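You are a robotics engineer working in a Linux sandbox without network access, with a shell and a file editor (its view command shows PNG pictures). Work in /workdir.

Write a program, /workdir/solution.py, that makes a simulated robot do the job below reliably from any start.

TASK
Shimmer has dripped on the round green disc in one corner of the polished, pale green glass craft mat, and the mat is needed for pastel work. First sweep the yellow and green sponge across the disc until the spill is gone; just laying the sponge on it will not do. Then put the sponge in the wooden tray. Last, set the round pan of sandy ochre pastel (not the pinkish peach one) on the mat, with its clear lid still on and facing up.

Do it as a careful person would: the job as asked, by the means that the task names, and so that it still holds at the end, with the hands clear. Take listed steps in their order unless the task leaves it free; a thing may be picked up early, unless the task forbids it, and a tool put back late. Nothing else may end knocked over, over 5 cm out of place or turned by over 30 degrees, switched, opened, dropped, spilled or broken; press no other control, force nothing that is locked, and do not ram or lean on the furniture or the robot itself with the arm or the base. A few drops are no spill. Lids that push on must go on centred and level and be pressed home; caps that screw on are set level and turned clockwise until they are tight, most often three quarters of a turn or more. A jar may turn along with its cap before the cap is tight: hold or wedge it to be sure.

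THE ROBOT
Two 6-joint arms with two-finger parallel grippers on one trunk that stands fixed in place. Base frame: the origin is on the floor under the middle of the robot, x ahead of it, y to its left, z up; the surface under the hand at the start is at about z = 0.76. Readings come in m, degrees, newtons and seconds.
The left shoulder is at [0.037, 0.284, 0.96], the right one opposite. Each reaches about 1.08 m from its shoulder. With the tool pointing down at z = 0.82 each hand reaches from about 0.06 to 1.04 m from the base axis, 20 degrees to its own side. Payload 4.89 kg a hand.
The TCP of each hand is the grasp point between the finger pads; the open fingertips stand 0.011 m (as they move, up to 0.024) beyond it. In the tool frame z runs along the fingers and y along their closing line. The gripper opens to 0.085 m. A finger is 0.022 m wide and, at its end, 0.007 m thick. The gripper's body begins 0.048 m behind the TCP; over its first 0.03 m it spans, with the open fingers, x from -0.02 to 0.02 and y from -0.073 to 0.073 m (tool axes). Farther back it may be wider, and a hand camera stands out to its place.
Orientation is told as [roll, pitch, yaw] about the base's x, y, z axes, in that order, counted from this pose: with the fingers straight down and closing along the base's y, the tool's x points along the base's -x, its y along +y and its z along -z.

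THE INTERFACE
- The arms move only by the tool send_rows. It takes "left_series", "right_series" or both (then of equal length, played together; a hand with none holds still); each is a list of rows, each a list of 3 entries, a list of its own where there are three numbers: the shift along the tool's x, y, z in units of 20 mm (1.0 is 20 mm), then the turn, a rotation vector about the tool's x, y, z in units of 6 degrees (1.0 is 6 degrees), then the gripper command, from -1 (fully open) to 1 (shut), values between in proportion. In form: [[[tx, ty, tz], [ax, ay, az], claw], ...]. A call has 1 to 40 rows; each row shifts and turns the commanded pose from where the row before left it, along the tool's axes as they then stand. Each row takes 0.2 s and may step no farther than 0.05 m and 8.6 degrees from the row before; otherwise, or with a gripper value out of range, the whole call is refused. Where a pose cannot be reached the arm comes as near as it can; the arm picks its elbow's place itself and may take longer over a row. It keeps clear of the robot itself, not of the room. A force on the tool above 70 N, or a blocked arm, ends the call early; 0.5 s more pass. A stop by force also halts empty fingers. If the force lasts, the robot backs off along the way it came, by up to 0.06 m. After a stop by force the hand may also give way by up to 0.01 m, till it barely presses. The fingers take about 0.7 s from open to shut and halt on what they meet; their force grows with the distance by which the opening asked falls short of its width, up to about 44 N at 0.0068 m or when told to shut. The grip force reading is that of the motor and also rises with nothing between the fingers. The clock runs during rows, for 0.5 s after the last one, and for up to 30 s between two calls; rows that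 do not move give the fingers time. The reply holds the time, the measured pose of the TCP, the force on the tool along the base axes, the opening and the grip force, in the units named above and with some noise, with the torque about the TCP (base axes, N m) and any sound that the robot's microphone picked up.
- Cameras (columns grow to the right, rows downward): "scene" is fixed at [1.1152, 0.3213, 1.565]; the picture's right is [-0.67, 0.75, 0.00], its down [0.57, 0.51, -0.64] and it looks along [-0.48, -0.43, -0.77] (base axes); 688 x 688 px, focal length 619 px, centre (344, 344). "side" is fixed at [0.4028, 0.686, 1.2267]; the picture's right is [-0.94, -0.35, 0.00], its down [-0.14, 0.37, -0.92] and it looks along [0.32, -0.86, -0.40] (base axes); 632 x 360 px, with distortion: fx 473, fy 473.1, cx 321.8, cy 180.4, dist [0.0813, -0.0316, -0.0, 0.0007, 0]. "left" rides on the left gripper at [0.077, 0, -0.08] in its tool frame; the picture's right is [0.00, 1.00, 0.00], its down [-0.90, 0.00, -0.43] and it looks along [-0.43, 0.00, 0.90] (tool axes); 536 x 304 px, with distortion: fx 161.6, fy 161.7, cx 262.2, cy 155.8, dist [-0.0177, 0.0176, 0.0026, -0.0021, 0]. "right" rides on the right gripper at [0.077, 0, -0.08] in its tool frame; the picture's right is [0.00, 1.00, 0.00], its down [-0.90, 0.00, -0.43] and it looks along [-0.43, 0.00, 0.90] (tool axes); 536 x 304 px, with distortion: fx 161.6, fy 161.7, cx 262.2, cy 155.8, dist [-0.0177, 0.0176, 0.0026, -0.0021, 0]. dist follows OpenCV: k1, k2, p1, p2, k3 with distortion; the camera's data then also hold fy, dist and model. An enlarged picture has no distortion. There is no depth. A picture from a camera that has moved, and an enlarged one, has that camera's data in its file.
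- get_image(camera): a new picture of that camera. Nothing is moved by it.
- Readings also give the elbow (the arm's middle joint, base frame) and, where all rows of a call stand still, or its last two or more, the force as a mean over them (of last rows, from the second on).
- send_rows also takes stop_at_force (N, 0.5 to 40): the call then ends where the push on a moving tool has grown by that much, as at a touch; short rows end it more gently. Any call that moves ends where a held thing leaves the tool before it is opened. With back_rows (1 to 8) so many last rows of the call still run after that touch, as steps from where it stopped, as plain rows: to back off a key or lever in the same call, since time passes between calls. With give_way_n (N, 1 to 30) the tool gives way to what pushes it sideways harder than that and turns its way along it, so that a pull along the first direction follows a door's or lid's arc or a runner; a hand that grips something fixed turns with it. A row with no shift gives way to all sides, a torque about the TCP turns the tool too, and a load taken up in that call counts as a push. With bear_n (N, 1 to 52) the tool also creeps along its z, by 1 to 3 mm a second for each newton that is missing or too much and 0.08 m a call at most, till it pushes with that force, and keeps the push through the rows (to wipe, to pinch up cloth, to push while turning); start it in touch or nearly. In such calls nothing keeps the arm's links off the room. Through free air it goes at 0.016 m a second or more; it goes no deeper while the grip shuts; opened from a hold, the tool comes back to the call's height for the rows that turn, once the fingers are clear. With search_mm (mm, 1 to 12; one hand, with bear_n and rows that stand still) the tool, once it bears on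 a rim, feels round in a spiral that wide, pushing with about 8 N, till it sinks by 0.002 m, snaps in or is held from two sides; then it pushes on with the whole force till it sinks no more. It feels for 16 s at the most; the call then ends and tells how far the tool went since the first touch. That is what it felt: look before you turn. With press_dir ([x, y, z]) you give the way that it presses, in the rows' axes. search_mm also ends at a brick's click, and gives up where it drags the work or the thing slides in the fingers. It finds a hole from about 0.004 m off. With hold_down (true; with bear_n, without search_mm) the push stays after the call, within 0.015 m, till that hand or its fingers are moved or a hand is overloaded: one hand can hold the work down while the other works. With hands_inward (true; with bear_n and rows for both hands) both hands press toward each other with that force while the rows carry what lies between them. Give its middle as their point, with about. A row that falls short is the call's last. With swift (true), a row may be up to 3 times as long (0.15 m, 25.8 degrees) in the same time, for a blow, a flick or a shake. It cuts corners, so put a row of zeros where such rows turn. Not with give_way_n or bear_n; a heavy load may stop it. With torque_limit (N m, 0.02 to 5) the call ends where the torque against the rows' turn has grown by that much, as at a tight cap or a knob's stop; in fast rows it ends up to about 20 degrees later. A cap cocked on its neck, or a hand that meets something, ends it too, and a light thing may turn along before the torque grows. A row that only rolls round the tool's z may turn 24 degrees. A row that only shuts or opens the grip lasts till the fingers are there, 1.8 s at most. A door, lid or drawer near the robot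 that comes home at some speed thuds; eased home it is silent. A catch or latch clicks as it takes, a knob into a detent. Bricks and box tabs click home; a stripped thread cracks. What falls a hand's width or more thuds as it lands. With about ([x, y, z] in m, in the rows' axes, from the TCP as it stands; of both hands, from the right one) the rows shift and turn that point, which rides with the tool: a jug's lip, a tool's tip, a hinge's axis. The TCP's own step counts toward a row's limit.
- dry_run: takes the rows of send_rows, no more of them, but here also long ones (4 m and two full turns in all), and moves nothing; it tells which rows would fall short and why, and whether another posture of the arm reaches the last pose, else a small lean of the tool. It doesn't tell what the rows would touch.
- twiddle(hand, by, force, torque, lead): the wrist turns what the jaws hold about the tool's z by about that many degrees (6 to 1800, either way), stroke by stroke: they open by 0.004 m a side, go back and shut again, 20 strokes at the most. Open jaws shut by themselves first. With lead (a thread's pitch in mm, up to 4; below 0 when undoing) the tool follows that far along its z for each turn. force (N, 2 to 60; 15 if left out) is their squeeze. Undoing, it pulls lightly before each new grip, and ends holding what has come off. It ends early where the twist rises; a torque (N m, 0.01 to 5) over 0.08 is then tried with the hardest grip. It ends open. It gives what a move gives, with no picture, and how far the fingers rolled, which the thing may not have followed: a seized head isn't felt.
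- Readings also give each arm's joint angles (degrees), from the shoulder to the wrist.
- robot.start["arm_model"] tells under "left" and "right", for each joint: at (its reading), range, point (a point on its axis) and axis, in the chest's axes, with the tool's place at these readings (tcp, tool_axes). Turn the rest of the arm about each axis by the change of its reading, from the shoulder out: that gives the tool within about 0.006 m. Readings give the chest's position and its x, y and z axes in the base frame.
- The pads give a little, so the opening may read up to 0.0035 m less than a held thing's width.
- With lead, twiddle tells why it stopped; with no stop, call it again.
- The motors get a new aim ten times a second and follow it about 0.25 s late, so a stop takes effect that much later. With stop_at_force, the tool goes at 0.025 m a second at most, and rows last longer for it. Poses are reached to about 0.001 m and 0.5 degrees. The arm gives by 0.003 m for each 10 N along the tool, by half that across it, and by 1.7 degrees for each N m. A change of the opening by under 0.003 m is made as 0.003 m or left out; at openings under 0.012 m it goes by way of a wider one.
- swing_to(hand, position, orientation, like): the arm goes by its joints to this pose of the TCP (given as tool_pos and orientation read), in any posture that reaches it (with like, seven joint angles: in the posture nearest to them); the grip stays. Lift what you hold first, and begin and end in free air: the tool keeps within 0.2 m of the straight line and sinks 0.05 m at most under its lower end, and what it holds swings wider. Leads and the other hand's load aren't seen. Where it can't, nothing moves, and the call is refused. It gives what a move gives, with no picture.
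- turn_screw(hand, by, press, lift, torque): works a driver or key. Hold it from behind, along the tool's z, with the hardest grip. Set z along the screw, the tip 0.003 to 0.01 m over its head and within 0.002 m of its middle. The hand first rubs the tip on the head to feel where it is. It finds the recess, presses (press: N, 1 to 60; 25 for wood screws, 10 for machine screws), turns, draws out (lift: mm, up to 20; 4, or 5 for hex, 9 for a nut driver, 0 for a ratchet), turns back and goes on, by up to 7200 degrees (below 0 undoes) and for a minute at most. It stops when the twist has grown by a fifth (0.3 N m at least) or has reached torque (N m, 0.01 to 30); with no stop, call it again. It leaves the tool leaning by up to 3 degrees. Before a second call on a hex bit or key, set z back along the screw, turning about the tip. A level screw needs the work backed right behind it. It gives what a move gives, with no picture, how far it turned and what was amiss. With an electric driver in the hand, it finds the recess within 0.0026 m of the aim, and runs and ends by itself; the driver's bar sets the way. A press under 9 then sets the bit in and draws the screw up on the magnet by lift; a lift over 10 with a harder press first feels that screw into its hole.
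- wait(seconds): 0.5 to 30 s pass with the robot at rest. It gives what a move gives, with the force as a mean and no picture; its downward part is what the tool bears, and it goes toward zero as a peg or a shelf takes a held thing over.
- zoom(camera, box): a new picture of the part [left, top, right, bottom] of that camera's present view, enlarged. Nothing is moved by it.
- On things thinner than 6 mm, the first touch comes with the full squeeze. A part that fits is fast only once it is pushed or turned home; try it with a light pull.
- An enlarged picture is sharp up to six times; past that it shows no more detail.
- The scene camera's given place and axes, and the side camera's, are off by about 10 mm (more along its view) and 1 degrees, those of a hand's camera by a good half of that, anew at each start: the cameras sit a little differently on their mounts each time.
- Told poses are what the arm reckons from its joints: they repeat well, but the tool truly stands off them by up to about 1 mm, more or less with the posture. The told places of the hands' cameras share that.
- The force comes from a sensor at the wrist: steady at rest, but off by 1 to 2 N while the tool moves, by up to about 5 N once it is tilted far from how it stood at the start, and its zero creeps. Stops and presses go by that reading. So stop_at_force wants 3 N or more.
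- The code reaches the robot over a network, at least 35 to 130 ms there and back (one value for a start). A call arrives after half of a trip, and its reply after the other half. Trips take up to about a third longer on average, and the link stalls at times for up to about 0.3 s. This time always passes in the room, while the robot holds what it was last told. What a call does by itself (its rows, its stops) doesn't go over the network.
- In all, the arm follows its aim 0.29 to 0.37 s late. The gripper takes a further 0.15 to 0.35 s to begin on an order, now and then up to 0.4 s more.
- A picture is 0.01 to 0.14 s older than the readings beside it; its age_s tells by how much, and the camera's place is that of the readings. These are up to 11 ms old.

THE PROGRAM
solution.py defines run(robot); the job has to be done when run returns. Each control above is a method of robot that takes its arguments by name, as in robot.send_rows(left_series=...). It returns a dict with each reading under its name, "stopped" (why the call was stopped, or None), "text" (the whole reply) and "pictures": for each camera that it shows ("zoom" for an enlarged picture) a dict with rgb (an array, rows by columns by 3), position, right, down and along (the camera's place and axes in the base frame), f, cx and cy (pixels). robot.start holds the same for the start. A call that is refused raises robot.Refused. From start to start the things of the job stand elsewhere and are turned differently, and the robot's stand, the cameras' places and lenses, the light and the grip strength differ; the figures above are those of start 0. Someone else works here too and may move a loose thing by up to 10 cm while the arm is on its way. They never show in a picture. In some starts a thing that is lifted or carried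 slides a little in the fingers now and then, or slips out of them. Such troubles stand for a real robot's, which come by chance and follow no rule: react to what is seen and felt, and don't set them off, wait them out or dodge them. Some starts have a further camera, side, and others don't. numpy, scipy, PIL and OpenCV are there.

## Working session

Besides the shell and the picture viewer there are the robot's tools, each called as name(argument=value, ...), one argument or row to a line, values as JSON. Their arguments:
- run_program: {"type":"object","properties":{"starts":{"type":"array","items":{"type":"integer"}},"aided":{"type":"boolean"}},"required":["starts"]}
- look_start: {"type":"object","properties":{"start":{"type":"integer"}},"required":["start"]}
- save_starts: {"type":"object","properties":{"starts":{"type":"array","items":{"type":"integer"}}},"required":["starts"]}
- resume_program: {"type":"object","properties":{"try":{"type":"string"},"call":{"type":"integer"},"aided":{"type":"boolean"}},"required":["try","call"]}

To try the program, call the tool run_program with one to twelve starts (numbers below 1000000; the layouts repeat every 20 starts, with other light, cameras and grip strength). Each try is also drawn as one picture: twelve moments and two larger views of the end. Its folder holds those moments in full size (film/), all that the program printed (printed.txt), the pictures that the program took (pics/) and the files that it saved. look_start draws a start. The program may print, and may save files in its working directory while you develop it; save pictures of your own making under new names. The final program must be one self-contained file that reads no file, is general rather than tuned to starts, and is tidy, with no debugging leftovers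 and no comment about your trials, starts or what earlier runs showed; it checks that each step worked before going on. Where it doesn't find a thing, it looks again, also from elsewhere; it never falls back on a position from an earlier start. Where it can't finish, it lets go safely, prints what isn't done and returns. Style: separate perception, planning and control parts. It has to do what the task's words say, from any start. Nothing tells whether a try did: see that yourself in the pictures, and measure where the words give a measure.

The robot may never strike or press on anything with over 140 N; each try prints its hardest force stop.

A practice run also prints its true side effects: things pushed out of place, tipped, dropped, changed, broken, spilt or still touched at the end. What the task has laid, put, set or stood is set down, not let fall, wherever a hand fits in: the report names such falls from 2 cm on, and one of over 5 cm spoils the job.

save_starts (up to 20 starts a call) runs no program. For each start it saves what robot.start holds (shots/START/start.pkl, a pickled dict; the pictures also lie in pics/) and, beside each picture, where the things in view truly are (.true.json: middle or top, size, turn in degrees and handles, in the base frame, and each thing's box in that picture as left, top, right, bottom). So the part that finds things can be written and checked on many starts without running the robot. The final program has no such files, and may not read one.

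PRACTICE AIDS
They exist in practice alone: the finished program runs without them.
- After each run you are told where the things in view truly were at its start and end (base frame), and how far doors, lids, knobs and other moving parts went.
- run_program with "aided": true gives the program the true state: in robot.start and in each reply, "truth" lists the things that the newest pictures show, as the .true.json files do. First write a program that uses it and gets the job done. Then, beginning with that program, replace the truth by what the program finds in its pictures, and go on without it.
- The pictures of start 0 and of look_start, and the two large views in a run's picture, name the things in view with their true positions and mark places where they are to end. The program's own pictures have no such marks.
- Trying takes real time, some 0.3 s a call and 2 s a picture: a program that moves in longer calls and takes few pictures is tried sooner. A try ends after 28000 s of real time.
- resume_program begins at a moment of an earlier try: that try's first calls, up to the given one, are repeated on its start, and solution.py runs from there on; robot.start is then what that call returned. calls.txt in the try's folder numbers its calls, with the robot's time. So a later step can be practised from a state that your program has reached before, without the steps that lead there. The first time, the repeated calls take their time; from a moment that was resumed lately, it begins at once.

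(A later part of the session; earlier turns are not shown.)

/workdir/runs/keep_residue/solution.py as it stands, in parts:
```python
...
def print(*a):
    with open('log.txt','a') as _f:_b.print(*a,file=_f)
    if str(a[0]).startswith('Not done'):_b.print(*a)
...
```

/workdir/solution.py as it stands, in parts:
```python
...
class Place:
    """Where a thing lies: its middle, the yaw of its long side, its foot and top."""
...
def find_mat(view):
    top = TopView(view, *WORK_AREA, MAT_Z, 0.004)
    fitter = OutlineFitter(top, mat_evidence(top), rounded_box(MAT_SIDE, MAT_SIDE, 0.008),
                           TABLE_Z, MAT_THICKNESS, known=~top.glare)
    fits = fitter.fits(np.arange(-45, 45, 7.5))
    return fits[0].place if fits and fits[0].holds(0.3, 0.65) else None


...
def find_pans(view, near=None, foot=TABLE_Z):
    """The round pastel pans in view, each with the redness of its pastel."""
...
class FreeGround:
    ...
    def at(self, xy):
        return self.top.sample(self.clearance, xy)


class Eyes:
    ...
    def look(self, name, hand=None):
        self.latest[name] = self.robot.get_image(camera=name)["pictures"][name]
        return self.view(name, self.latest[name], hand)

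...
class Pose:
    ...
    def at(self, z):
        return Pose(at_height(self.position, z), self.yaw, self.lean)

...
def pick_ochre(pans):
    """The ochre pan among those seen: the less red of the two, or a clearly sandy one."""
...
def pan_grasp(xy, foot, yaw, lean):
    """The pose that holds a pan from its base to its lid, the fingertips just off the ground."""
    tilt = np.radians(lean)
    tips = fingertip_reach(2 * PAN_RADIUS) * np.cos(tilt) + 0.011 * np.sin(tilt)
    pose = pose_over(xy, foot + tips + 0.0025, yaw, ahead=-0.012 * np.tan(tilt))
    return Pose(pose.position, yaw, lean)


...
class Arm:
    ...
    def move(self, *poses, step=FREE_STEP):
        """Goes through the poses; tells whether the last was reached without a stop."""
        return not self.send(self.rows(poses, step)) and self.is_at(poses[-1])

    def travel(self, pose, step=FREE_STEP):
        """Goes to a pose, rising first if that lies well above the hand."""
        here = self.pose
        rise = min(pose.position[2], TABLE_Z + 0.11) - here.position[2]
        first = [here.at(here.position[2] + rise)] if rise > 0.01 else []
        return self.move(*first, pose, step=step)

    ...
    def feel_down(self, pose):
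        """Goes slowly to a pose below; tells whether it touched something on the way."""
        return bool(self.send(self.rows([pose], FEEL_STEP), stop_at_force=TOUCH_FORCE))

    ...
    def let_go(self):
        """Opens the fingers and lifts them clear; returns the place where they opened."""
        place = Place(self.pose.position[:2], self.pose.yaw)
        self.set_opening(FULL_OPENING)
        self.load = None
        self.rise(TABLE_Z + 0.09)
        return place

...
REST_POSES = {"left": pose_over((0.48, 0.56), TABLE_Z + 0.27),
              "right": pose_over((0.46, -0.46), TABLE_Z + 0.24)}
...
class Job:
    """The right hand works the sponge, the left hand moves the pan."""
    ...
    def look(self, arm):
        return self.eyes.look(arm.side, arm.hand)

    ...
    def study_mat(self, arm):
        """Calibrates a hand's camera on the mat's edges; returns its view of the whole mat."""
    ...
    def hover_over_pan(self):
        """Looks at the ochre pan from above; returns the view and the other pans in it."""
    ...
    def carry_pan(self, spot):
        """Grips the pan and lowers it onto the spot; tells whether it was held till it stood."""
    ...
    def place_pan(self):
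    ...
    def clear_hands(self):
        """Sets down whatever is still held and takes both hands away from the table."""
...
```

```bash
cd /workdir && cat src/e_job.py src/z_inj.py src/z_dev.py; cat inj.sh build.sh summ.py
```

```text
# =============================================================================
# The job
# =============================================================================

SURVEY_POSE = pose_over((0.45, -0.09), TABLE_Z + 0.33)
REST_POSES = {"left": pose_over((0.48, 0.56), TABLE_Z + 0.27),
              "right": pose_over((0.46, -0.46), TABLE_Z + 0.24)}
SEARCH_SPOTS = {"left": [(0.72, 0.25), (0.80, 0.10), (0.80, 0.38), (0.55, 0.20)],
                "right": [(0.45, -0.09), (0.42, 0.15), (0.42, -0.36), (0.68, -0.10)]}
SPONGE_GRIP, PAN_GRIP = 0.044, 0.050
SPONGE_CARRY = TRAY_HEIGHT + 0.018
PAN_CARRY = PAN_HEIGHT + 0.011
WIPE_FORCE, WIPE_STEP = 6.0, 0.012
CLEAN_SHARE = 0.001
TRIES = 6


class Job:
    """The right hand works the sponge, the left hand moves the pan."""

    def __init__(self, robot):
        readings = dict(robot.start)
        self.left, self.right = (Arm(robot, side, readings) for side in ("left", "right"))
        self.eyes = Eyes(robot)
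        self.table_rim = self.mat = self.disc = self.lane = None
        self.sponge = self.tray = self.pan = None
        self.hang = 0.0

    # ---- Looking ------------------------------------------------------------

    def look(self, arm):
        return self.eyes.look(arm.side, arm.hand)

    def enlarge(self, arm, point, times):
        return self.eyes.enlarge(arm.side, arm.hand, point, times)

    def search(self, arm, name, find):
        """Looks for a thing from here, with the fixed cameras, then from other places."""
        found = find(self.look(arm))
        for camera in self.eyes.fixed:
            found = found or find(self.eyes.look(camera))
        for spot in SEARCH_SPOTS[arm.side]:
            if found is None:
                arm.travel(pose_over(spot, TABLE_Z + 0.27))
                found = find(self.look(arm)) or find(self.eyes.look("scene"))
        if found is None:
            raise GiveUp(f"the {name} was not found")
        return found

    def study_mat(self, arm):
        """Calibrates a hand's camera on the mat's edges; returns its view of the whole mat."""
        views = []
        for pose in (*calibration_poses(self.mat, arm.shoulder), overview_pose(self.mat, arm.shoulder)):
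            arm.travel(pose)
            views.append(self.look(arm))
        mat = find_mat(views[-1]) or self.search(arm, "mat", find_mat)
        self.eyes.mounts[arm.side], self.mat = calibrate(views, mat)
        return self.mat_view(arm)

    def mat_view(self, arm):
        arm_pose = overview_pose(self.mat, arm.shoulder)
        if not arm.is_at(arm_pose, 0.04):
            arm.travel(arm_pose)
            self.look(arm)
        return self.enlarge(arm, at_height(self.mat.xy, MAT_Z), 1.3)

    def free_ground_on_mat(self, view, ignore=lambda xy: False):
        return FreeGround(view, self.mat.xy, 0.75 * MAT_SIDE,
                          lambda xy: (mat_margin(self.mat, xy) < 0.015) | ignore(xy))

    def survey(self):
        """Finds the sponge, the tray, the mat and its disc, and plans the sweep."""
        arm = self.right
        self.left.travel(REST_POSES["left"])
        arm.travel(SURVEY_POSE)
        view = self.look(arm)
        self.sponge = find_sponge(view) or self.search(arm, "sponge", find_sponge)
        self.tray = find_tray(view) or self.search(arm, "tray", find_tray)
        self.mat = find_mat(view) or self.search(arm, "mat", find_mat)
        overview = self.study_mat(arm)
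        self.table_rim = table_rim(view.remounted(self.eyes.mounts[arm.side]))
        self.disc = self.search_disc(overview)
        ground = self.free_ground_on_mat(
            overview, lambda xy: np.linalg.norm(xy - self.disc, axis=-1) < DISC_RADIUS + 0.012)
        self.lane = plan_sweep(self.disc, self.mat, ground)

    def search_disc(self, overview):
        arm = self.right
        corners = sorted(mat_corners(self.mat, 0.055), key=lambda xy: distance(xy, arm.shoulder))
        for corner in corners:
            disc = find_disc(overview, corner, 0.03)
            if disc is None:
                arm.travel(pose_over(corner, MAT_Z + 0.13, ahead=0.03))
                self.look(arm)
                disc = find_disc(self.enlarge(arm, at_height(corner, MAT_Z), 2.5), corner, 0.04)
            if disc is not None:
                return disc
        raise GiveUp("the green disc was not found")

    # ---- The sponge ---------------------------------------------------------

    def foot_of(self, xy):
        """The height of what a thing at this spot rests on."""
        if self.tray.margin(xy, TRAY_LENGTH, TRAY_WIDTH) > 0:
            return TABLE_Z + TRAY_FLOOR
        return MAT_Z if mat_margin(self.mat, xy) > 0 else TABLE_Z

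    def see_sponge(self, view):
        return find_sponge(view, self.sponge.xy, self.foot_of(self.sponge.xy))

    def holds_sponge(self):
        """Whether the sponge is in the hand; a lost one is looked for under the hand first."""
        if self.right.load is not None and not self.right.feels_load():
            self.sponge = self.right.let_go()
        return self.right.load is not None

    def take_sponge(self):
        """Has the sponge in the hand at carrying height, picking it up if need be."""
        arm = self.right
        for _ in range(TRIES):
            if not self.holds_sponge() and self.reach_round_sponge():
                arm.set_opening(SPONGE_GRIP)
                arm.load = (SPONGE_LENGTH, SPONGE_WIDTH, SPONGE_HEIGHT + 0.004)
                self.hang = arm.pose.position[2] - self.sponge.foot + 0.003
                arm.rise(TABLE_Z + SPONGE_CARRY + self.hang)
            if self.holds_sponge():
                return
        raise GiveUp("the sponge could not be picked up")

    def reach_round_sponge(self):
        """Brings the open fingers down round the sponge, looking anew at each height."""
        arm = self.right

        def over(height, ahead=0.0):
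            yaw = nearest_yaw(self.sponge.yaw, arm.pose.yaw)
            return pose_over(self.sponge.xy, self.sponge.top + height, yaw, ahead)

        self.sponge.top = max(self.sponge.top, TABLE_Z + SPONGE_HEIGHT)
        for _ in range(TRIES):
            expected = self.sponge
            arm.travel(over(0.11, ahead=0.03))
            self.sponge = self.see_sponge(self.look(arm)) or self.search(arm, "sponge", find_sponge)
            if distance(self.sponge.xy, expected.xy) < 0.05:
                break
        for _ in range(TRIES):
            arm.move(over(0.035))
            seen = self.see_sponge(self.look(arm))
            if seen is None:
                return False
            self.sponge = seen
            if arm.is_at(over(0.035), 0.004):
                break
        grasp = over(0.002)
        arm.feel_down(grasp)
        self.sponge = self.see_sponge(self.look(arm)) or self.sponge
        return (arm.pose.position[2] < grasp.position[2] + 0.006
                and distance(self.sponge.xy, arm.pose.position) < 0.012)

    def carry_sponge(self, xy, yaw, ahead=0.0, aside=0.0):
        """Carries the sponge low over the table; tells whether it is still held."""
        arm = self.right
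        if self.holds_sponge():
            z = TABLE_Z + SPONGE_CARRY + self.hang
            arm.travel(pose_over(xy, z, nearest_yaw(yaw, arm.pose.yaw), ahead, aside), CARRY_STEP)
        return self.holds_sponge()

    def lay_sponge_down(self, floor, leeway):
        """Lowers the sponge till it rests; lets go unless that is well above the floor."""
        arm = self.right
        arm.feel_down(arm.pose.at(floor + fingertip_reach(SPONGE_GRIP) + 0.002))
        if arm.pose.position[2] < floor + self.hang + leeway:
            self.sponge = arm.let_go()

    def spill_sightings(self):
        """Yields the covered share of the disc, as seen past the sponge from several places."""
        arm = self.right
        for aside in (0.0, 0.08, -0.08):
            if not self.carry_sponge(self.disc, self.lane.yaw, CAMERA_OFFSET + 0.006, aside):
                return
            rough = find_disc(self.look(arm), self.disc, 0.12)
            if rough is None:
                continue
            close = self.enlarge(arm, at_height(rough, MAT_Z), 3.0)
            disc = find_disc(close, rough, 0.01)
            if disc is not None:
                self.lane.xy, self.disc = self.lane.xy + disc - self.disc, disc
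                yield spill_share(close, disc)

    def sweep(self):
        """Presses the sponge on the mat and rubs it to and fro across the disc."""
        arm = self.right
        if not self.carry_sponge(self.lane.xy, self.lane.yaw):
            return False
        arm.move(arm.pose.at(MAT_Z + self.hang + 0.012), step=NEAR_STEP)
        arm.feel_down(arm.pose.at(MAT_Z + fingertip_reach(SPONGE_GRIP) + 0.004))
        swept = self.holds_sponge()
        for strokes in sweep_strokes(self.lane):
            path = [pose_over(xy, arm.pose.position[2], arm.pose.yaw) for xy in strokes]
            swept = swept and not arm.send(arm.rows(path, WIPE_STEP), bear_n=WIPE_FORCE)
        arm.rise(TABLE_Z + SPONGE_CARRY + self.hang)
        return swept

    def wipe_spill(self):
        """Sweeps till a picture shows the disc clean; if some is left, grips the sponge anew."""
        for _ in range(TRIES):
            self.take_sponge()
            if next(self.spill_sightings(), None) is None:
                if self.holds_sponge():
                    raise GiveUp("the green disc could not be seen again")
            elif self.sweep():
                if any(share < CLEAN_SHARE for share in self.spill_sightings()):
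                    return
                if self.carry_sponge(self.lane.xy, self.lane.yaw):
                    self.lay_sponge_down(MAT_Z, leeway=0.03)
        raise GiveUp("the disc could not be seen clean")

    def see_tray(self, view):
        return find_tray(view, self.tray.xy, self.table_rim)

    def carry_sponge_to_tray(self):
        """Looks at the tray from beside it till two sightings agree, then goes over it."""
        arm = self.right
        for side in (1, 1, -1) * 2:
            expected = self.tray
            yaw = nearest_yaw(expected.yaw, arm.pose.yaw)
            toward_mat = np.sign(Place(expected.xy, yaw).to_own(self.mat.xy)[1])
            if not self.carry_sponge(expected.xy, yaw, 0.025, 0.14 * side * toward_mat):
                return False
            seen = self.see_tray(self.look(arm))
            self.tray = seen or self.search(arm, "tray", find_tray)
            if seen and lie_alike(seen, expected):
                break
        return self.carry_sponge(self.tray.xy, self.tray.yaw)

    def sponge_is_stowed(self):
        """Looks from above whether the sponge lies inside the tray."""
        arm = self.right
        yaw = nearest_yaw(self.tray.yaw, arm.pose.yaw)
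        arm.travel(pose_over(self.tray.xy, TABLE_Z + 0.19, yaw, ahead=0.04))
        view = self.look(arm)
        self.tray = self.see_tray(view) or self.search(arm, "tray", find_tray)
        self.sponge = self.see_sponge(view) or self.search(arm, "sponge", find_sponge)
        return sponge_in_tray(self.sponge, self.tray)

    def stow_sponge(self):
        for attempt in range(TRIES):
            self.take_sponge()
            if self.carry_sponge_to_tray():
                self.lay_sponge_down(TABLE_Z + TRAY_FLOOR, leeway=0.01 + 0.004 * attempt)
            if self.right.load is None and self.sponge_is_stowed():
                self.right.travel(REST_POSES["right"])
                return
        raise GiveUp("the sponge does not lie in the tray")

    # ---- The pan ------------------------------------------------------------

    def see_pans(self, view):
        return find_pans(view, self.pan.xy, self.foot_of(self.pan.xy))

    def search_pan(self):
        return self.search(self.left, "ochre pan", lambda view: pick_ochre(find_pans(view)))

    def hover_over_pan(self):
        """Looks at the ochre pan from above; returns the view and the other pans in it."""
        arm = self.left
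        for _ in range(TRIES):
            expected = self.pan
            arm.travel(pose_over(self.pan.xy, TABLE_Z + 0.14, ahead=-0.015))
            wide = self.look(arm)
            view = self.enlarge(arm, at_height(self.pan.xy + [0.02, 0.0], TABLE_Z), 1.5)
            pans = self.see_pans(view)
            self.pan = pick_ochre(pans) or pick_ochre(self.see_pans(wide)) or self.search_pan()
            if pick_ochre(pans) and distance(self.pan.xy, expected.xy) < 0.03:
                return view, [pan for pan, _ in pans if pan is not self.pan]
        raise GiveUp("the ochre pan could not be seen from above")

    def reach_round_pan(self):
        """Brings the open fingers down round the pan, looking anew at each height."""
        arm = self.left
        view, others = self.hover_over_pan()
        ground = FreeGround(view, self.pan.xy, 0.08, lambda xy:
                            np.linalg.norm(xy - self.pan.xy, axis=-1) < PAN_RADIUS + 0.008)
        yaw = plan_pan_yaw(self.pan, others, ground)
        for lean in (0.0, 12.0, 24.0):
            grasp = pan_grasp(self.pan.xy, self.pan.foot, yaw, lean)
            if arm.reaches(grasp.at(self.pan.top + 0.04), grasp):
                break
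        for _ in range(3):
            arm.move(grasp.at(self.pan.top + 0.03))
            seen = pick_ochre(self.see_pans(self.look(arm)))
            if seen is None or distance(seen.xy, self.pan.xy) > 0.015:
                self.pan = seen or self.pan
                return False
            self.pan = seen
            grasp = pan_grasp(self.pan.xy, self.pan.foot, yaw, lean)
            if distance(arm.pose.position, grasp.position) < 0.004:
                break
        arm.feel_down(grasp)
        self.pan = pick_ochre(self.see_pans(self.look(arm))) or self.pan
        return (arm.pose.position[2] < grasp.position[2] + 0.005
                and distance(self.pan.xy, arm.pose.position) < 0.012)

    def carry_pan(self, spot):
        """Grips the pan and lowers it onto the spot; tells whether it was held till it stood."""
        arm = self.left
        arm.set_opening(PAN_GRIP)
        arm.load = (2 * PAN_RADIUS, 2 * PAN_RADIUS, PAN_HEIGHT)
        held = arm.pose
        hang = held.position[2] - self.pan.foot
        goal = Pose(at_height(spot + held.position[:2] - self.pan.xy, MAT_Z + hang),
                    held.yaw, held.lean)
        z = TABLE_Z + PAN_CARRY + hang
        for pose, step in ((held.at(z), 0.01), (goal.at(z), 0.02)):
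            if not arm.feels_load():
                return False
            arm.move(pose, step=step)
        if not arm.feels_load():
            return False
        arm.feel_down(goal.at(goal.position[2] - 0.006))
        return arm.feels_load() and arm.is_at(goal, 0.012)

    def place_pan(self):
        arm = self.left
        overview = self.study_mat(arm)
        self.pan = pick_ochre(find_pans(overview)) or self.search_pan()
        spot = plan_pan_spot(self.mat, self.free_ground_on_mat(overview), self.pan)
        if spot is None:
            raise GiveUp("no free spot was seen on the mat")
        for _ in range(TRIES + 2):
            if self.reach_round_pan():
                set_down = self.carry_pan(spot)
                self.pan = arm.let_go()
                if set_down and self.pan_is_on_mat():
                    return
        raise GiveUp("the pan does not stand on the mat")

    def pan_is_on_mat(self):
        """Looks from above whether the pan shows its pastel and stands wholly on the mat."""
        self.hover_over_pan()
        self.mat = find_mat(self.mat_view(self.left)) or self.search(self.left, "mat", find_mat)
        return mat_margin(self.mat, self.pan.xy) > PAN_RADIUS + 0.005

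    # ---- Ending -------------------------------------------------------------

    def clear_hands(self):
        """Sets down whatever is still held and takes both hands away from the table."""
        for arm in (self.right, self.left):
            if arm.load is not None:
                arm.feel_down(arm.pose.at(TABLE_Z + fingertip_reach(arm.reading("opening"))))
                arm.let_go()
            if not arm.is_at(REST_POSES[arm.side], 0.02):
                arm.travel(REST_POSES[arm.side])


def run(robot):
    job = Job(robot)
    steps = [("finding the things", job.survey),
             ("wiping the spill off the disc", job.wipe_spill),
             ("putting the sponge in the tray", job.stow_sponge),
             ("setting the ochre pan on the mat", job.place_pan)]
    try:
        while steps:
            steps[0][1]()
            print(f"Done: {steps.pop(0)[0]}.")
    except (GiveUp, robot.Refused) as reason:
        print(f"Not done: {'; '.join(name for name, _ in steps)} ({reason}).")
    job.clear_hands()

# ---- fault injection (development only)
_run2=run
def run(robot):
    rng=np.random.default_rng(int(np.asarray(robot.start['pictures']['scene']['rgb']).sum())+SEED)
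    def shift(a0=0,a1=360): return rng.uniform(0.03,0.1)*heading(rng.uniform(a0,a1))
    plan=dict(sp_k=int(rng.integers(0,5)),sp_d=shift(),tr_k=int(rng.integers(0,4)),tr_d=shift(),pan_k=int(rng.integers(0,4)),pan_d=shift(80,280),
              drop_sp=int(rng.integers(1,7)),f_sp=rng.uniform(0.1,0.9),drop_pan=int(rng.integers(0,3)),f_pan=rng.uniform(0.0,0.7))
    plan.update(FORCE)
    print('Not done INJ',{k:_fmt(v) for k,v in plan.items()}) if 0 else print('INJ',{k:_fmt(v) for k,v in plan.items()})
    n=dict(sp=0,tr=0,pan=0,cs=0,cp=0);G=globals()
    def fake(name,key):
        f=G[name]
        def g(*a,**k):
            r=f(*a,**k)
            if r is not None:
                n[key]+=1
                if n[key]<=plan[key+'_k']:
                    r.xy=r.xy+plan[key+'_d'];print('   FAKE',key)
            return r
        G[name]=g
    fake('find_sponge','sp');fake('find_tray','tr')
    fp=G['find_pans']
    def fp2(*a,**k):
        r=fp(*a,**k);n['pan']+=1
        if n['pan']<=plan['pan_k']:
            for p,red in r:
                if red<0.145:p.xy=p.xy+plan['pan_d']
            print('   FAKE pan')
        return r
    G['find_pans']=fp2
    send=Arm.send
    def s2(self,rows,**o):
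        f=_sys._getframe(1)
        while 'self' not in f.f_locals or isinstance(f.f_locals['self'],Arm):f=f.f_back
        name=f.f_code.co_name;hit=None
        if name=='carry_sponge':
            n['cs']+=1;hit=plan['f_sp'] if n['cs']==plan['drop_sp'] else None
        if name=='carry_pan' and len(rows)>2 and not o:
            n['cp']+=1;hit=plan['f_pan'] if n['cp']==2 and plan['drop_pan'] else None
        if hit is None:
            r=_send(self,rows,**o)
            print('t%.1f'%self.readings['t'],self.side[0],name,len(rows),self.reading('tool_pos'),self.reading('orientation'),'F',self.reading('ft_force'),'op',self.reading('opening'),self.reading('finger_force'),o or '',(r or '')[:90]);return r
        k=int(hit*len(rows));rows=[list(r) for r in rows[:k+2]]
        for r in rows[k:]:r[2]=-0.8
        _send(self,rows);_send(self,[self.row()]*2);print('   DROP',name,self.reading('tool_pos'));return 'dropped'
    Arm.send=s2
    _run2(robot)


# ---- development recorder (not part of the final program)
import pickle as _pk, sys as _sys
_LOG=[];_run=run
import builtins as _b
def print(*a):
    with open('log.txt','a') as _f:_b.print(*a,file=_f)
    if str(a[0]).startswith('Not done'):_b.print(*a)
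def _fmt(r):
    if isinstance(r,Place): return '(%.4f %.4f y%.0f)'%(*r.xy,r.yaw)
    if isinstance(r,np.ndarray): return str(r.round(4).tolist())
    if isinstance(r,(list,tuple)): return '['+' '.join(map(_fmt,r))+']'
    if isinstance(r,float): return '%.3f'%r
    return str(r)
def _wrap(n):
    f=globals()[n]
    def g(*a,**k):
        r=f(*a,**k);print('   ',n,_fmt(r),'view',len(_LOG)-1);return r
    globals()[n]=g
for _n in [n for n in list(globals()) if n.startswith(('find_','plan_','spill_share','calibrate'))]:_wrap(_n)
_send=Arm.send
def _s(self,rows,**o):
    r=_send(self,rows,**o);f=_sys._getframe(1)
    while 'self' not in f.f_locals or isinstance(f.f_locals['self'],Arm):f=f.f_back
    print('t%.1f'%self.readings['t'],self.side[0],f.f_code.co_name,len(rows),self.reading('tool_pos'),self.reading('orientation'),'F',self.reading('ft_force'),'op',self.reading('opening'),self.reading('finger_force'),o or '',(r or '')[:90]);return r
Arm.send=_s
_view=Eyes.view
def _v(self,name,picture,hand):
    if not _LOG or _LOG[-1]['pic'] is not picture and all(e['pic'] is not picture for e in _LOG[-3:]):
        _LOG.append(dict(name=name,pic=picture,hand=hand and dict(vars(hand)),cast=self.casts[name],mount=self.mounts[name].copy()))
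    return _view(self,name,picture,hand)
Eyes.view=_v
def run(robot):
    try:_run(robot)
    finally:_pk.dump(_LOG,open('views.pkl','wb'))
cd /workdir; bash build.sh dev; printf "\nSEED=$1\nFORCE=dict($2)\n" >> solution.py; cat src/z_inj.py >> solution.py
cd /workdir; cat src/[a-e]_*.py > solution.py; [ "$1" = dev ] && cat src/z_dev.py >> solution.py; python3 -m py_compile solution.py && wc -l solution.py
import sys,glob,re
for s in sys.argv[1:]:
    d=sorted(glob.glob(f'runs/*_start{s}'))[-1];L=open(d+'/log.txt').read().splitlines();o=[]
    for l in L:
        w=l.split()
        if not w: continue
        if w[0] in('find_sponge','find_tray','find_mat'):
            o.append(w[0][5]+(':-' if w[1]=='None' else '(%d,%d,%s'%(1000*float(w[1][1:]),1000*float(w[2]),w[3][1:])))
        elif w[0]=='find_pans':
            o.append('p'+''.join('(%d,%d|%s)'%(1000*float(a),1000*float(b),c[1:4]) for a,b,c in re.findall(r'\((\S+) (\S+) y\S+\) (\S+?)\]',l)))
        elif w[0]=='spill_share': o.append('SP'+w[1][:4])
        elif w[0]=='find_disc' and w[1]=='None': o.append('d:-')
        elif w[0]=='plan_pan_yaw': o.append('yaw'+w[1][:-4])
        elif w[0] in('FAKE','DROP'): o.append('<'+''.join(w)+'>')
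        elif w[0]=='Not': o.append(l)
        elif 'stopped' in l and 'force on the tool changed' not in l: o.append('!!'+w[2]+' '+l[l.index('stopped'):])
    print(s,' '.join(o))
```

```bash
cd /workdir && bash inj.sh 0 ""
```

```text
1206 solution.py
```

run_program(
  starts=[20,25,23,27,29,24],
  aided=true,
)

```text
start 20: the program ran to its end; ended at 114 s after 77 calls; force stops 0; side effects: none; picture: runs/010_start20/film.png
truly, at the start (base frame, m): sponge middle [0.603, 0.069, 0.776]; wooden drying tray top [0.536, -0.431, 0.765], turned -127.0 degrees; ochre pastel pan middle [0.901, 0.227, 0.767], turned -4.0 degrees; glass craft mat middle [0.84, -0.033, 0.762], turned -90.0 degrees; fine red paintbrush middle [0.56, 0.37, 0.762], turned -90.0 degrees; navy card middle [0.74, -0.47, 0.76], turned -4.0 degrees; wooden drying tray middle [0.536, -0.431, 0.771], turned -127.0 degrees; red rubber stamp strip middle [0.827, -0.294, 0.762], turned -99.0 degrees; cloud stencil pack middle [0.822, -0.274, 0.764], turned -81.0 degrees; empty cellophane sleeve middle [0.792, 0.299, 0.76], its own corners [[0.719, 0.324, 0.76], [0.739, 0.242, 0.761], [0.865, 0.273, 0.762], [0.845, 0.356, 0.762]], 100% lying open; ochre pastel lid middle [0.901, 0.227, 0.772], turned -4.0 degrees; blue card offcut middle [0.715, 0.47, 0.76], turned 14.0 degrees; landscape card middle [0.848, -0.088, 0.767], turned -136.0 degrees
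truly, at the end (base frame, m): sponge middle [0.549, -0.432, 0.781]; wooden drying tray top [0.536, -0.431, 0.765], turned -127.0 degrees; ochre pastel pan middle [0.823, 0.04, 0.772], turned -4.0 degrees; glass craft mat middle [0.84, -0.033, 0.762], turned -90.0 degrees; wooden drying tray middle [0.536, -0.431, 0.771], turned -127.0 degrees; fine red paintbrush middle [0.56, 0.37, 0.762], turned -90.0 degrees; navy card middle [0.74, -0.47, 0.76], turned -4.0 degrees; blue card offcut middle [0.715, 0.47, 0.76], turned 14.0 degrees; yellow card offcut middle [0.74, 0.61, 0.76], turned 0.0 degrees; blue wiping cloth middle [0.7, -0.75, 0.761], its own corners [[0.625, -0.688, 0.761], [0.639, -0.823, 0.761], [0.773, -0.81, 0.761], [0.758, -0.676, 0.761]], 100% lying open
truly, parts that move: heat tool switch slides from 0 (shut) to 12 (open) mm: 0 at the start, 0 to 0 on the way, 0 at the end

start 25: the program ran to its end; ended at 121 s after 92 calls; force stops 0; side effects: none; picture: runs/010_start25/film.png
truly, at the start (base frame, m): sponge middle [0.37, -0.038, 0.776]; wooden drying tray top [0.359, -0.206, 0.765], turned 18.0 degrees; ochre pastel pan middle [0.801, 0.177, 0.767], turned -4.0 degrees; glass craft mat middle [0.74, -0.083, 0.762], turned -90.0 degrees; empty cellophane sleeve middle [0.692, 0.249, 0.76], its own corners [[0.619, 0.274, 0.76], [0.639, 0.192, 0.761], [0.765, 0.224, 0.762], [0.745, 0.306, 0.762]], 100% lying open; ochre pastel lid middle [0.801, 0.177, 0.772], turned -4.0 degrees; red rubber stamp strip middle [0.727, -0.344, 0.762], turned -99.0 degrees; cloud stencil pack middle [0.722, -0.324, 0.764], turned -81.0 degrees; wooden drying tray middle [0.359, -0.206, 0.771], turned 18.0 degrees; fine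 red paintbrush middle [0.46, 0.32, 0.762], turned -90.0 degrees; peach pastel lid middle [0.892, 0.183, 0.772], turned 13.0 degrees; navy card middle [0.64, -0.52, 0.76], turned -4.0 degrees; peach pastel pan middle [0.892, 0.183, 0.767], turned 13.0 degrees; landscape card middle [0.748, -0.138, 0.767], turned -136.0 degrees; blue card offcut middle [0.615, 0.42, 0.76], turned 14.0 degrees; blank card middle [0.84, 0.375, 0.76], turned -2.0 degrees
truly, at the end (base frame, m): sponge middle [0.356, -0.207, 0.781]; wooden drying tray top [0.359, -0.206, 0.765], turned 18.0 degrees; ochre pastel pan middle [0.718, -0.013, 0.772], turned -3.0 degrees; glass craft mat middle [0.74, -0.083, 0.762], turned -90.0 degrees; navy card middle [0.64, -0.52, 0.76], turned -4.0 degrees; yellow card offcut middle [0.64, 0.56, 0.76], turned 0.0 degrees; blue card offcut middle [0.615, 0.42, 0.76], turned 14.0 degrees; fine red paintbrush middle [0.46, 0.32, 0.762], turned -90.0 degrees; wooden drying tray middle [0.359, -0.206, 0.771], turned 18.0 degrees; red rubber stamp strip middle [0.727, -0.344, 0.762], turned -99.0 degrees; cloud stencil pack middle [0.722, -0.324, 0.764], turned -81.0 degrees; blue wiping cloth middle [0.6, -0.8, 0.761], its own corners [[0.525, -0.738, 0.761], [0.539, -0.873, 0.761], [0.673, -0.86, 0.761], [0.659, -0.725, 0.761]], 100% lying open

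start 23: the program ran to its end; ended at 116 s after 91 calls; force stops 0; side effects: none; picture: runs/010_start23/film.png
truly, at the start (base frame, m): sponge middle [0.356, -0.037, 0.776]; wooden drying tray top [0.383, -0.285, 0.765], turned 162.0 degrees; ochre pastel pan middle [0.851, 0.227, 0.767], turned -4.0 degrees; glass craft mat middle [0.79, -0.033, 0.762], turned -90.0 degrees; wooden drying tray middle [0.383, -0.285, 0.771], turned 162.0 degrees; empty cellophane sleeve middle [0.742, 0.299, 0.76], its own corners [[0.669, 0.324, 0.76], [0.689, 0.242, 0.761], [0.815, 0.273, 0.762], [0.795, 0.356, 0.762]], 100% lying open; ochre pastel lid middle [0.851, 0.227, 0.772], turned -4.0 degrees; red rubber stamp strip middle [0.777, -0.294, 0.762], turned -99.0 degrees; cloud stencil pack middle [0.772, -0.274, 0.764], turned -81.0 degrees; fine red paintbrush middle [0.51, 0.37, 0.762], turned -90.0 degrees; navy card middle [0.69, -0.47, 0.76], turned -4.0 degrees; blue card offcut middle [0.665, 0.47, 0.76], turned 14.0 degrees; peach pastel lid middle [0.942, 0.233, 0.772], turned 13.0 degrees; peach pastel pan middle [0.942, 0.233, 0.767], turned 13.0 degrees; landscape card middle [0.798, -0.088, 0.767], turned -136.0 degrees
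truly, at the end (base frame, m): sponge middle [0.383, -0.286, 0.781]; wooden drying tray top [0.383, -0.285, 0.765], turned 162.0 degrees; ochre pastel pan middle [0.766, 0.034, 0.772], turned -2.0 degrees; glass craft mat middle [0.79, -0.033, 0.762], turned -90.0 degrees; wooden drying tray middle [0.383, -0.285, 0.771], turned 162.0 degrees; fine red paintbrush middle [0.51, 0.37, 0.762], turned -90.0 degrees; navy card middle [0.69, -0.47, 0.76], turned -4.0 degrees; blue card offcut middle [0.665, 0.47, 0.76], turned 14.0 degrees; yellow card offcut middle [0.69, 0.61, 0.76], turned 0.0 degrees; blue wiping cloth middle [0.65, -0.75, 0.761], its own corners [[0.575, -0.688, 0.761], [0.589, -0.823, 0.761], [0.723, -0.81, 0.761], [0.708, -0.676, 0.761]], 100% lying open; red rubber stamp strip middle [0.777, -0.294, 0.762], turned -99.0 degrees; cloud stencil pack middle [0.772, -0.274, 0.764], turned -81.0 degrees

start 27: the program ran to its end; ended at 138 s after 106 calls; force stops 0; side effects: none; picture: runs/010_start27/film.png
truly, at the start (base frame, m): sponge middle [0.458, 0.172, 0.776]; wooden drying tray top [0.414, -0.182, 0.765], turned -159.0 degrees; ochre pastel pan middle [0.851, 0.227, 0.767], turned -4.0 degrees; glass craft mat middle [0.79, -0.033, 0.762], turned -90.0 degrees; fine red paintbrush middle [0.51, 0.37, 0.762], turned -90.0 degrees; empty cellophane sleeve middle [0.742, 0.299, 0.76], its own corners [[0.669, 0.324, 0.76], [0.689, 0.242, 0.761], [0.815, 0.273, 0.762], [0.795, 0.356, 0.762]], 100% lying open; blue card offcut middle [0.665, 0.47, 0.76], turned 14.0 degrees; wooden drying tray middle [0.414, -0.182, 0.771], turned -159.0 degrees; ochre pastel lid middle [0.851, 0.227, 0.772], turned -4.0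 degrees; red rubber stamp strip middle [0.777, -0.294, 0.762], turned -99.0 degrees; cloud stencil pack middle [0.772, -0.274, 0.764], turned -81.0 degrees; landscape card middle [0.798, -0.088, 0.767], turned -136.0 degrees; blank card middle [0.89, 0.425, 0.76], turned -2.0 degrees; yellow card offcut middle [0.69, 0.61, 0.76], turned 0.0 degrees; peach pastel lid middle [0.942, 0.233, 0.772], turned 13.0 degrees; peach pastel pan middle [0.942, 0.233, 0.767], turned 13.0 degrees
truly, at the end (base frame, m): sponge middle [0.403, -0.214, 0.781]; wooden drying tray top [0.414, -0.182, 0.765], turned -159.0 degrees; ochre pastel pan middle [0.772, 0.037, 0.772], turned -1.0 degrees; glass craft mat middle [0.79, -0.033, 0.762], turned -90.0 degrees; fine red paintbrush middle [0.51, 0.37, 0.762], turned -90.0 degrees; navy card middle [0.69, -0.47, 0.76], turned -4.0 degrees; blue card offcut middle [0.665, 0.47, 0.76], turned 14.0 degrees; yellow card offcut middle [0.69, 0.61, 0.76], turned 0.0 degrees; wooden drying tray middle [0.414, -0.182, 0.771], turned -159.0 degrees; red rubber stamp strip middle [0.777, -0.294, 0.762], turned -99.0 degrees; blue wiping cloth middle [0.65, -0.75, 0.761], its own corners [[0.575, -0.688, 0.761], [0.589, -0.823, 0.761], [0.723, -0.81, 0.761], [0.708, -0.676, 0.761]], 100% lying open; cloud stencil pack middle [0.772, -0.274, 0.764], turned -81.0 degrees

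start 29: the program ran to its end; ended at 168 s after 121 calls; force stops 0; side effects: none; picture: runs/010_start29/film.png
truly, at the start (base frame, m): sponge middle [0.541, 0.087, 0.776]; wooden drying tray top [0.51, -0.362, 0.765], turned -14.0 degrees; ochre pastel pan middle [0.851, 0.227, 0.767], turned -4.0 degrees; glass craft mat middle [0.79, -0.033, 0.762], turned -90.0 degrees; empty cellophane sleeve middle [0.742, 0.299, 0.76], its own corners [[0.669, 0.324, 0.76], [0.689, 0.242, 0.761], [0.815, 0.273, 0.762], [0.795, 0.356, 0.762]], 100% lying open; ochre pastel lid middle [0.851, 0.227, 0.772], turned -4.0 degrees; blue card offcut middle [0.665, 0.47, 0.76], turned 14.0 degrees; wooden drying tray middle [0.51, -0.362, 0.771], turned -14.0 degrees; peach pastel lid middle [0.942, 0.233, 0.772], turned 13.0 degrees; fine red paintbrush middle [0.51, 0.37, 0.762], turned -90.0 degrees; peach pastel pan middle [0.942, 0.233, 0.767], turned 13.0 degrees; blank card middle [0.89, 0.425, 0.76], turned -2.0 degrees; red rubber stamp strip middle [0.777, -0.294, 0.762], turned -99.0 degrees; cloud stencil pack middle [0.772, -0.274, 0.764], turned -81.0 degrees; navy card middle [0.69, -0.47, 0.76], turned -4.0 degrees; blue paintbrush middle [1.023, 0.22, 0.769], turned -90.0 degrees
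truly, at the end (base frame, m): sponge middle [0.507, -0.363, 0.781]; wooden drying tray top [0.51, -0.362, 0.765], turned -14.0 degrees; ochre pastel pan middle [0.771, 0.038, 0.772], turned -1.0 degrees; glass craft mat middle [0.79, -0.033, 0.762], turned -90.0 degrees; wooden drying tray middle [0.51, -0.362, 0.771], turned -14.0 degrees; fine red paintbrush middle [0.51, 0.37, 0.762], turned -90.0 degrees; navy card middle [0.69, -0.47, 0.76], turned -4.0 degrees; blue card offcut middle [0.665, 0.47, 0.76], turned 14.0 degrees; yellow card offcut middle [0.69, 0.61, 0.76], turned 0.0 degrees; blue wiping cloth middle [0.65, -0.75, 0.761], its own corners [[0.575, -0.688, 0.761], [0.589, -0.823, 0.761], [0.723, -0.81, 0.761], [0.708, -0.676, 0.761]], 100% lying open; red rubber stamp strip middle [0.777, -0.294, 0.762], turned -99.0 degrees; cloud stencil pack middle [0.772, -0.274, 0.764], turned -81.0 degrees
truly, parts that move: heat tool switch slides from 0 (shut) to 12 (open) mm: 0 at the start, 0 to 0 on the way, 0 at the end

start 24: the program ran to its end; ended at 157 s after 121 calls; force stops 0; side effects: none; picture: runs/010_start24/film.png
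truly, at the start (base frame, m): sponge middle [0.3, -0.07, 0.776]; wooden drying tray top [0.461, -0.033, 0.765], turned -79.0 degrees; ochre pastel pan middle [0.801, 0.177, 0.767], turned -4.0 degrees; glass craft mat middle [0.74, -0.083, 0.762], turned -90.0 degrees; red rubber stamp strip middle [0.727, -0.344, 0.762], turned -99.0 degrees; cloud stencil pack middle [0.722, -0.324, 0.764], turned -81.0 degrees; empty cellophane sleeve middle [0.692, 0.249, 0.76], its own corners [[0.619, 0.274, 0.76], [0.639, 0.192, 0.761], [0.765, 0.223, 0.762], [0.745, 0.306, 0.762]], 100% lying open; ochre pastel lid middle [0.801, 0.177, 0.772], turned -4.0 degrees; navy card middle [0.64, -0.52, 0.76], turned -4.0 degrees; blue card offcut middle [0.615, 0.42, 0.76], turned 14.0 degrees; fine red paintbrush middle [0.46, 0.32, 0.762], turned -90.0 degrees; landscape card middle [0.748, -0.138, 0.767], turned -136.0 degrees; small glaze swatch middle [0.883, -0.336, 0.763], turned -62.0 degrees; clear pot lid middle [0.885, -0.333, 0.765], turned 136.0 degrees; peach pastel lid middle [0.892, 0.183, 0.772], turned 13.0 degrees; peach pastel pan middle [0.892, 0.183, 0.767], turned 13.0 degrees
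truly, at the end (base frame, m): sponge middle [0.453, -0.027, 0.781]; wooden drying tray top [0.453, -0.029, 0.765], turned -79.0 degrees; ochre pastel pan middle [0.716, -0.016, 0.772], turned -1.0 degrees; glass craft mat middle [0.74, -0.083, 0.762], turned -90.0 degrees; navy card middle [0.64, -0.52, 0.76], turned -4.0 degrees; yellow card offcut middle [0.64, 0.56, 0.76], turned 0.0 degrees; blue card offcut middle [0.615, 0.42, 0.76], turned 14.0 degrees; fine red paintbrush middle [0.46, 0.32, 0.762], turned -90.0 degrees; red rubber stamp strip middle [0.727, -0.344, 0.762], turned -99.0 degrees; cloud stencil pack middle [0.722, -0.324, 0.764], turned -81.0 degrees; blue wiping cloth middle [0.6, -0.8, 0.761], its own corners [[0.525, -0.738, 0.761], [0.539, -0.873, 0.761], [0.673, -0.86, 0.761], [0.658, -0.726, 0.761]], 100% lying open
truly, parts that move: heat tool switch slides from 0 (shut) to 12 (open) mm: 0 at the start, 0 to 0 on the way, 0 at the end
```

```bash
cd /workdir && python3 summ.py 20 25 23 27 29 24; ls runs/010_start25; ls runs/010_start25/pics | head -50; ls runs/010_start25/film
```

```text
20 s(603,68,-67) <FAKEsp> t(538,-448,54) <FAKEtr> m(844,-46,-1) m(838,-38,0) s(603,69,-65) s(602,69,-65) s(602,69,-65) s(602,69,-65) SP0.79 SP0.00 t(534,-431,53) t(535,-430,53) <DROPcarry_sponge[0.535,-0.4303,0.8389]> t(535,-431,53) s(547,-433,51) m(832,-30,1) p(897,230|.07) <FAKEpan> p <FAKEpan> p p p(882,228|.09) p(901,228|.07)(992,235|.20) yaw0 p(902,228|.07) p(900,228|.07) p(823,41|.07) m(839,-30,1)
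25 s(369,-39,-24) <FAKEsp> t(357,-209,17) m(739,-92,-1) m(741,-89,-1) s(370,-38,-25) <FAKEsp> s:- s(370,-39,-25) s(369,-38,-25) s(369,-39,-25) s(368,-38,-25) SP0.79 <DROPcarry_sponge[0.61,-0.232,0.8376]> s(610,-247,-93) s(610,-246,-93) s(609,-246,-92) SP0.25 SP0.00 t(355,-207,18) t(358,-206,17) s(354,-208,18) m(735,-82,1) p(798,181|.09) <FAKEpan> p(801,179|.09)(893,186|.21) p(800,179|.09)(894,186|.21) yaw0 p(801,179|.09) p(799,179|.09) p(718,-10|.08) m(739,-79,1)
23 s(359,-43,-26) t(387,-297,-18) m(796,-50,-1) m(793,-44,-1) s(355,-37,-26) s(355,-37,-26) s(354,-37,-26) SP0.79 SP0.00 t(383,-286,-18) t(383,-285,-18) s(381,-286,-19) m(792,-34,1) p(849,228|.08) <FAKEpan> p(851,228|.08)(941,232|.21) <FAKEpan> yaw0 p <FAKEpan> p(851,228|.08)(940,231|.21) p(850,227|.08)(940,233|.21) yaw0 p(851,227|.08) p(849,227|.08) <DROPcarry_pan[0.7826,0.0702,0.8088]> p(791,93|.07) yaw0 p(791,93|.07) p(791,93|.07) p(765,34|.07) m(786,-32,-0)
27 s(464,177,-44) <FAKEsp> t(419,-179,21) <FAKEtr> m(796,-38,-0) m(796,-31,1) s(461,170,-44) s(457,173,-44) s(457,173,-44) s(457,173,-44) SP0.79 <DROPcarry_sponge[0.6617,-0.1556,0.8381]> s(661,-163,-91) s(661,-163,-91) s(661,-162,-90) SP0.00 SP0.00 t(413,-182,21) <FAKEtr> t(414,-181,21) s(403,-214,21) m(789,-39,-1) p(851,225|.07) <FAKEpan> p(851,224|.08)(944,229|.20) <FAKEpan> yaw20 p(850,227|.07) p(851,224|.07)(944,230|.20) yaw0 p(852,225|.07) p(850,225|.08) <DROPcarry_pan[0.8308,0.1741,0.8072]> p(836,186|.07)(944,229|.20) yaw0 p(837,187|.07) p(836,187|.07) p(772,35|.07) m(788,-36,-1)
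29 s(545,85,-88) <FAKEsp> t(511,-364,-13) <FAKEtr> m(791,-42,-1) m(790,-37,-0) s(541,85,-88) <FAKEsp> s(540,86,-88) <FAKEsp> s(541,85,-89) s(541,87,-88) s(541,87,-89) s(541,88,-89) SP0.79 <DROPcarry_sponge[0.6625,-0.2321,0.8395]> s(663,-214,-90) s(664,-216,-90) s(662,-216,-88) SP0.00 SP0.00 t:- t:- t(524,-369,-14) <FAKEtr> t(495,-338,76) <FAKEtr> t(516,-360,-13) t(510,-363,-13) t(509,-360,-14) s(506,-361,-13) m(785,-32,-0) p(851,227|.07) <FAKEpan> p(852,226|.08)(945,231|.20) p(850,225|.08)(944,232|.21) yaw0 p(851,226|.08) p(850,226|.09) <DROPcarry_pan[0.8157,0.1407,0.808]> p(825,161|.08) yaw0 p(828,161|.08) p(827,161|.09) p(771,36|.07) m(790,-34,0)
24 s(303,-61,46) <FAKEsp> t(461,-26,-79) <FAKEtr> m(738,-82,-1) m(742,-79,-0) s(299,-69,46) <FAKEsp> s(299,-70,45) <FAKEsp> s(299,-71,44) <FAKEsp> s(310,-81,43) s(309,-81,43) s(309,-82,42) <DROPcarry_sponge[0.4471,-0.098,0.8388]> s(450,-92,62) s(452,-94,66) s(450,-94,64) s:- SP0.77 SP0.00 t(439,-51,9) <FAKEtr> t(454,-28,-81) t(453,-28,-80) t(452,-28,-79) s(452,-25,-81) m(730,-83,0) p(798,177|.08) <FAKEpan> p(802,176|.08)(892,182|.21) <FAKEpan> yaw10 p <FAKEpan> p(802,176|.08)(893,182|.21) p(802,176|.08)(893,183|.21) yaw0 p(802,176|.08) p(800,176|.09) <DROPcarry_pan[0.7421,0.0358,0.8067]> p(751,56|.08) yaw0 p(751,56|.07) p(751,56|.08) p(717,-16|.07) m(740,-82,1)
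calls.txt
film
film.png
log.txt
pics
printed.txt
solution.py
views.pkl
000_left.json
000_left.png
000_right.json
000_right.png
000_scene.json
000_scene.png
000_side.json
000_side.png
003_right.json
003_right.png
006_right.json
006_right.png
008_right.json
008_right.png
011_right.json
011_right.png
012_zoom.json
012_zoom.png
014_right.json
014_right.png
016_right.json
016_right.png
019_right.json
019_right.png
021_right.json
021_right.png
023_right.json
023_right.png
025_right.json
025_right.png
031_right.json
031_right.png
032_zoom.json
032_zoom.png
040_right.json
040_right.png
042_right.json
042_right.png
045_right.json
045_right.png
049_right.json
049_right.png
050_zoom.json
050_zoom.png
061_right.json
061_right.png
062_zoom.json
062_zoom.png
065_right.json
065_right.png
00_0s.png
01_15s.png
02_20s.png
03_31s.png
04_44s.png
05_58s.png
06_64s.png
07_76s.png
08_90s.png
09_103s.png
10_109s.png
11_121s.png
```

View /workdir/runs/010_start25/film.png

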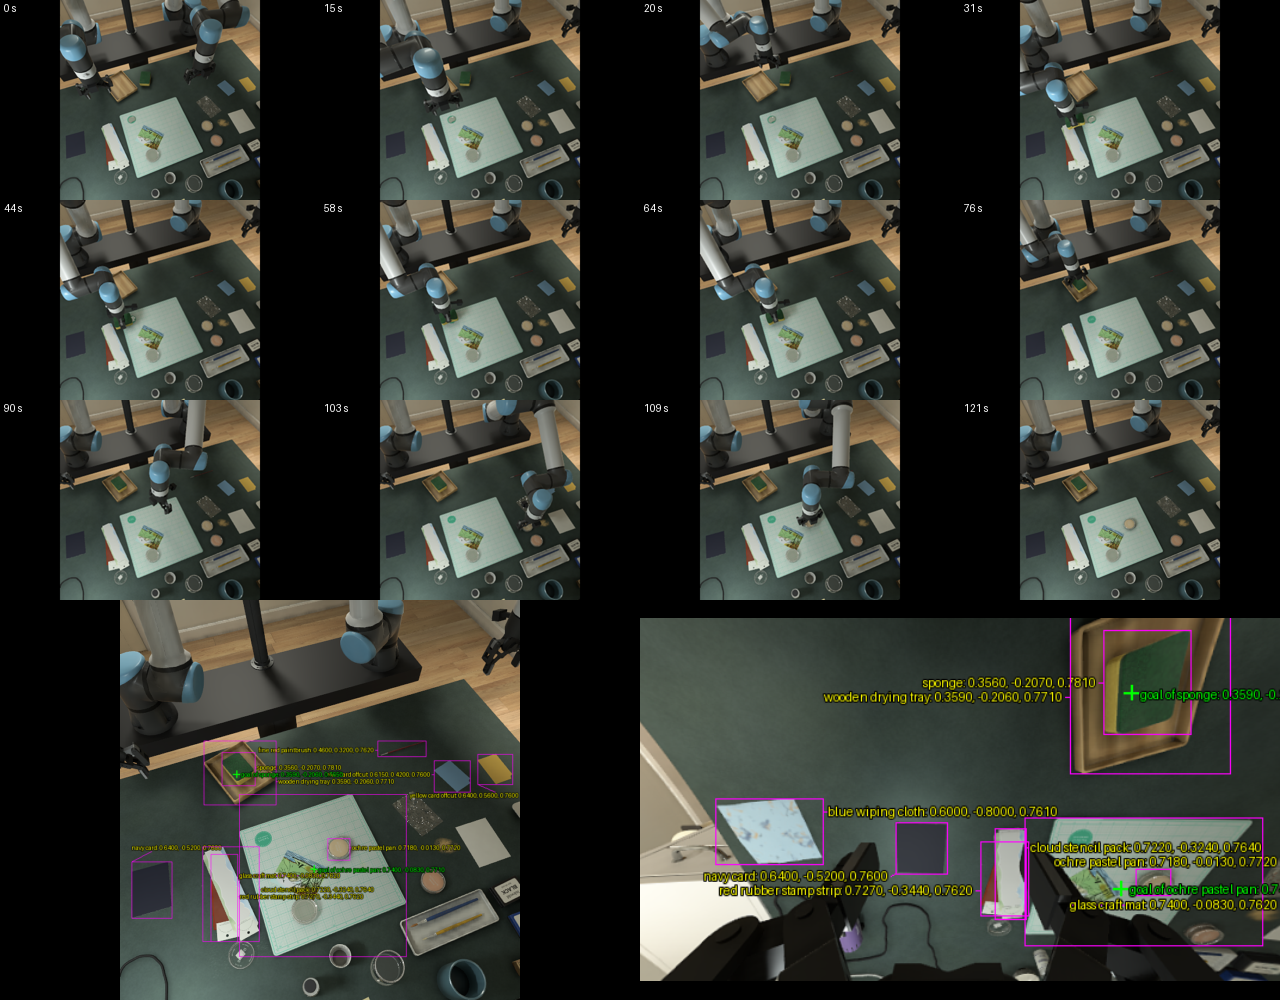

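```bash
cd /workdir && bash build.sh dev && cat >> solution.py <<'EOF'

def run(robot):
    job=Job(robot)
    try:
        job.right.travel(REST_POSES['right'])
        T={t['name']:t for t in robot.start['truth']} if isinstance(robot.start['truth'],list) and isinstance(robot.start['truth'][0],dict) else None
        job.mat=find_mat(job.eyes.look('scene'))
        job.tray=Place(np.array([0.3,-0.4]))
        arm=job.left
        ov=job.study_mat(arm)
        job.pan=pick_ochre(find_pans(ov))
        # move the pan far with a leaning hand
        job.hover_over_pan()
        g=pan_grasp(job.pan.xy,job.pan.foot,-10.0,24.0)
        arm.move(g.at(job.pan.top+0.04)); arm.feel_down(g)
        far=job.mat.xy+np.array([0.142,0.125])
        print('far',far,job.carry_pan(far))
        job.pan=arm.let_go()
        arm.travel(REST_POSES['left'])
        print('---- now the real step')
        job.place_pan()
        job.clear_hands()
    except GiveUp as e:
        print('Not done',e)
    finally:
        _pk.dump(_LOG,open('views.pkl','wb'))
EOF
```

```text
1206 solution.py
```

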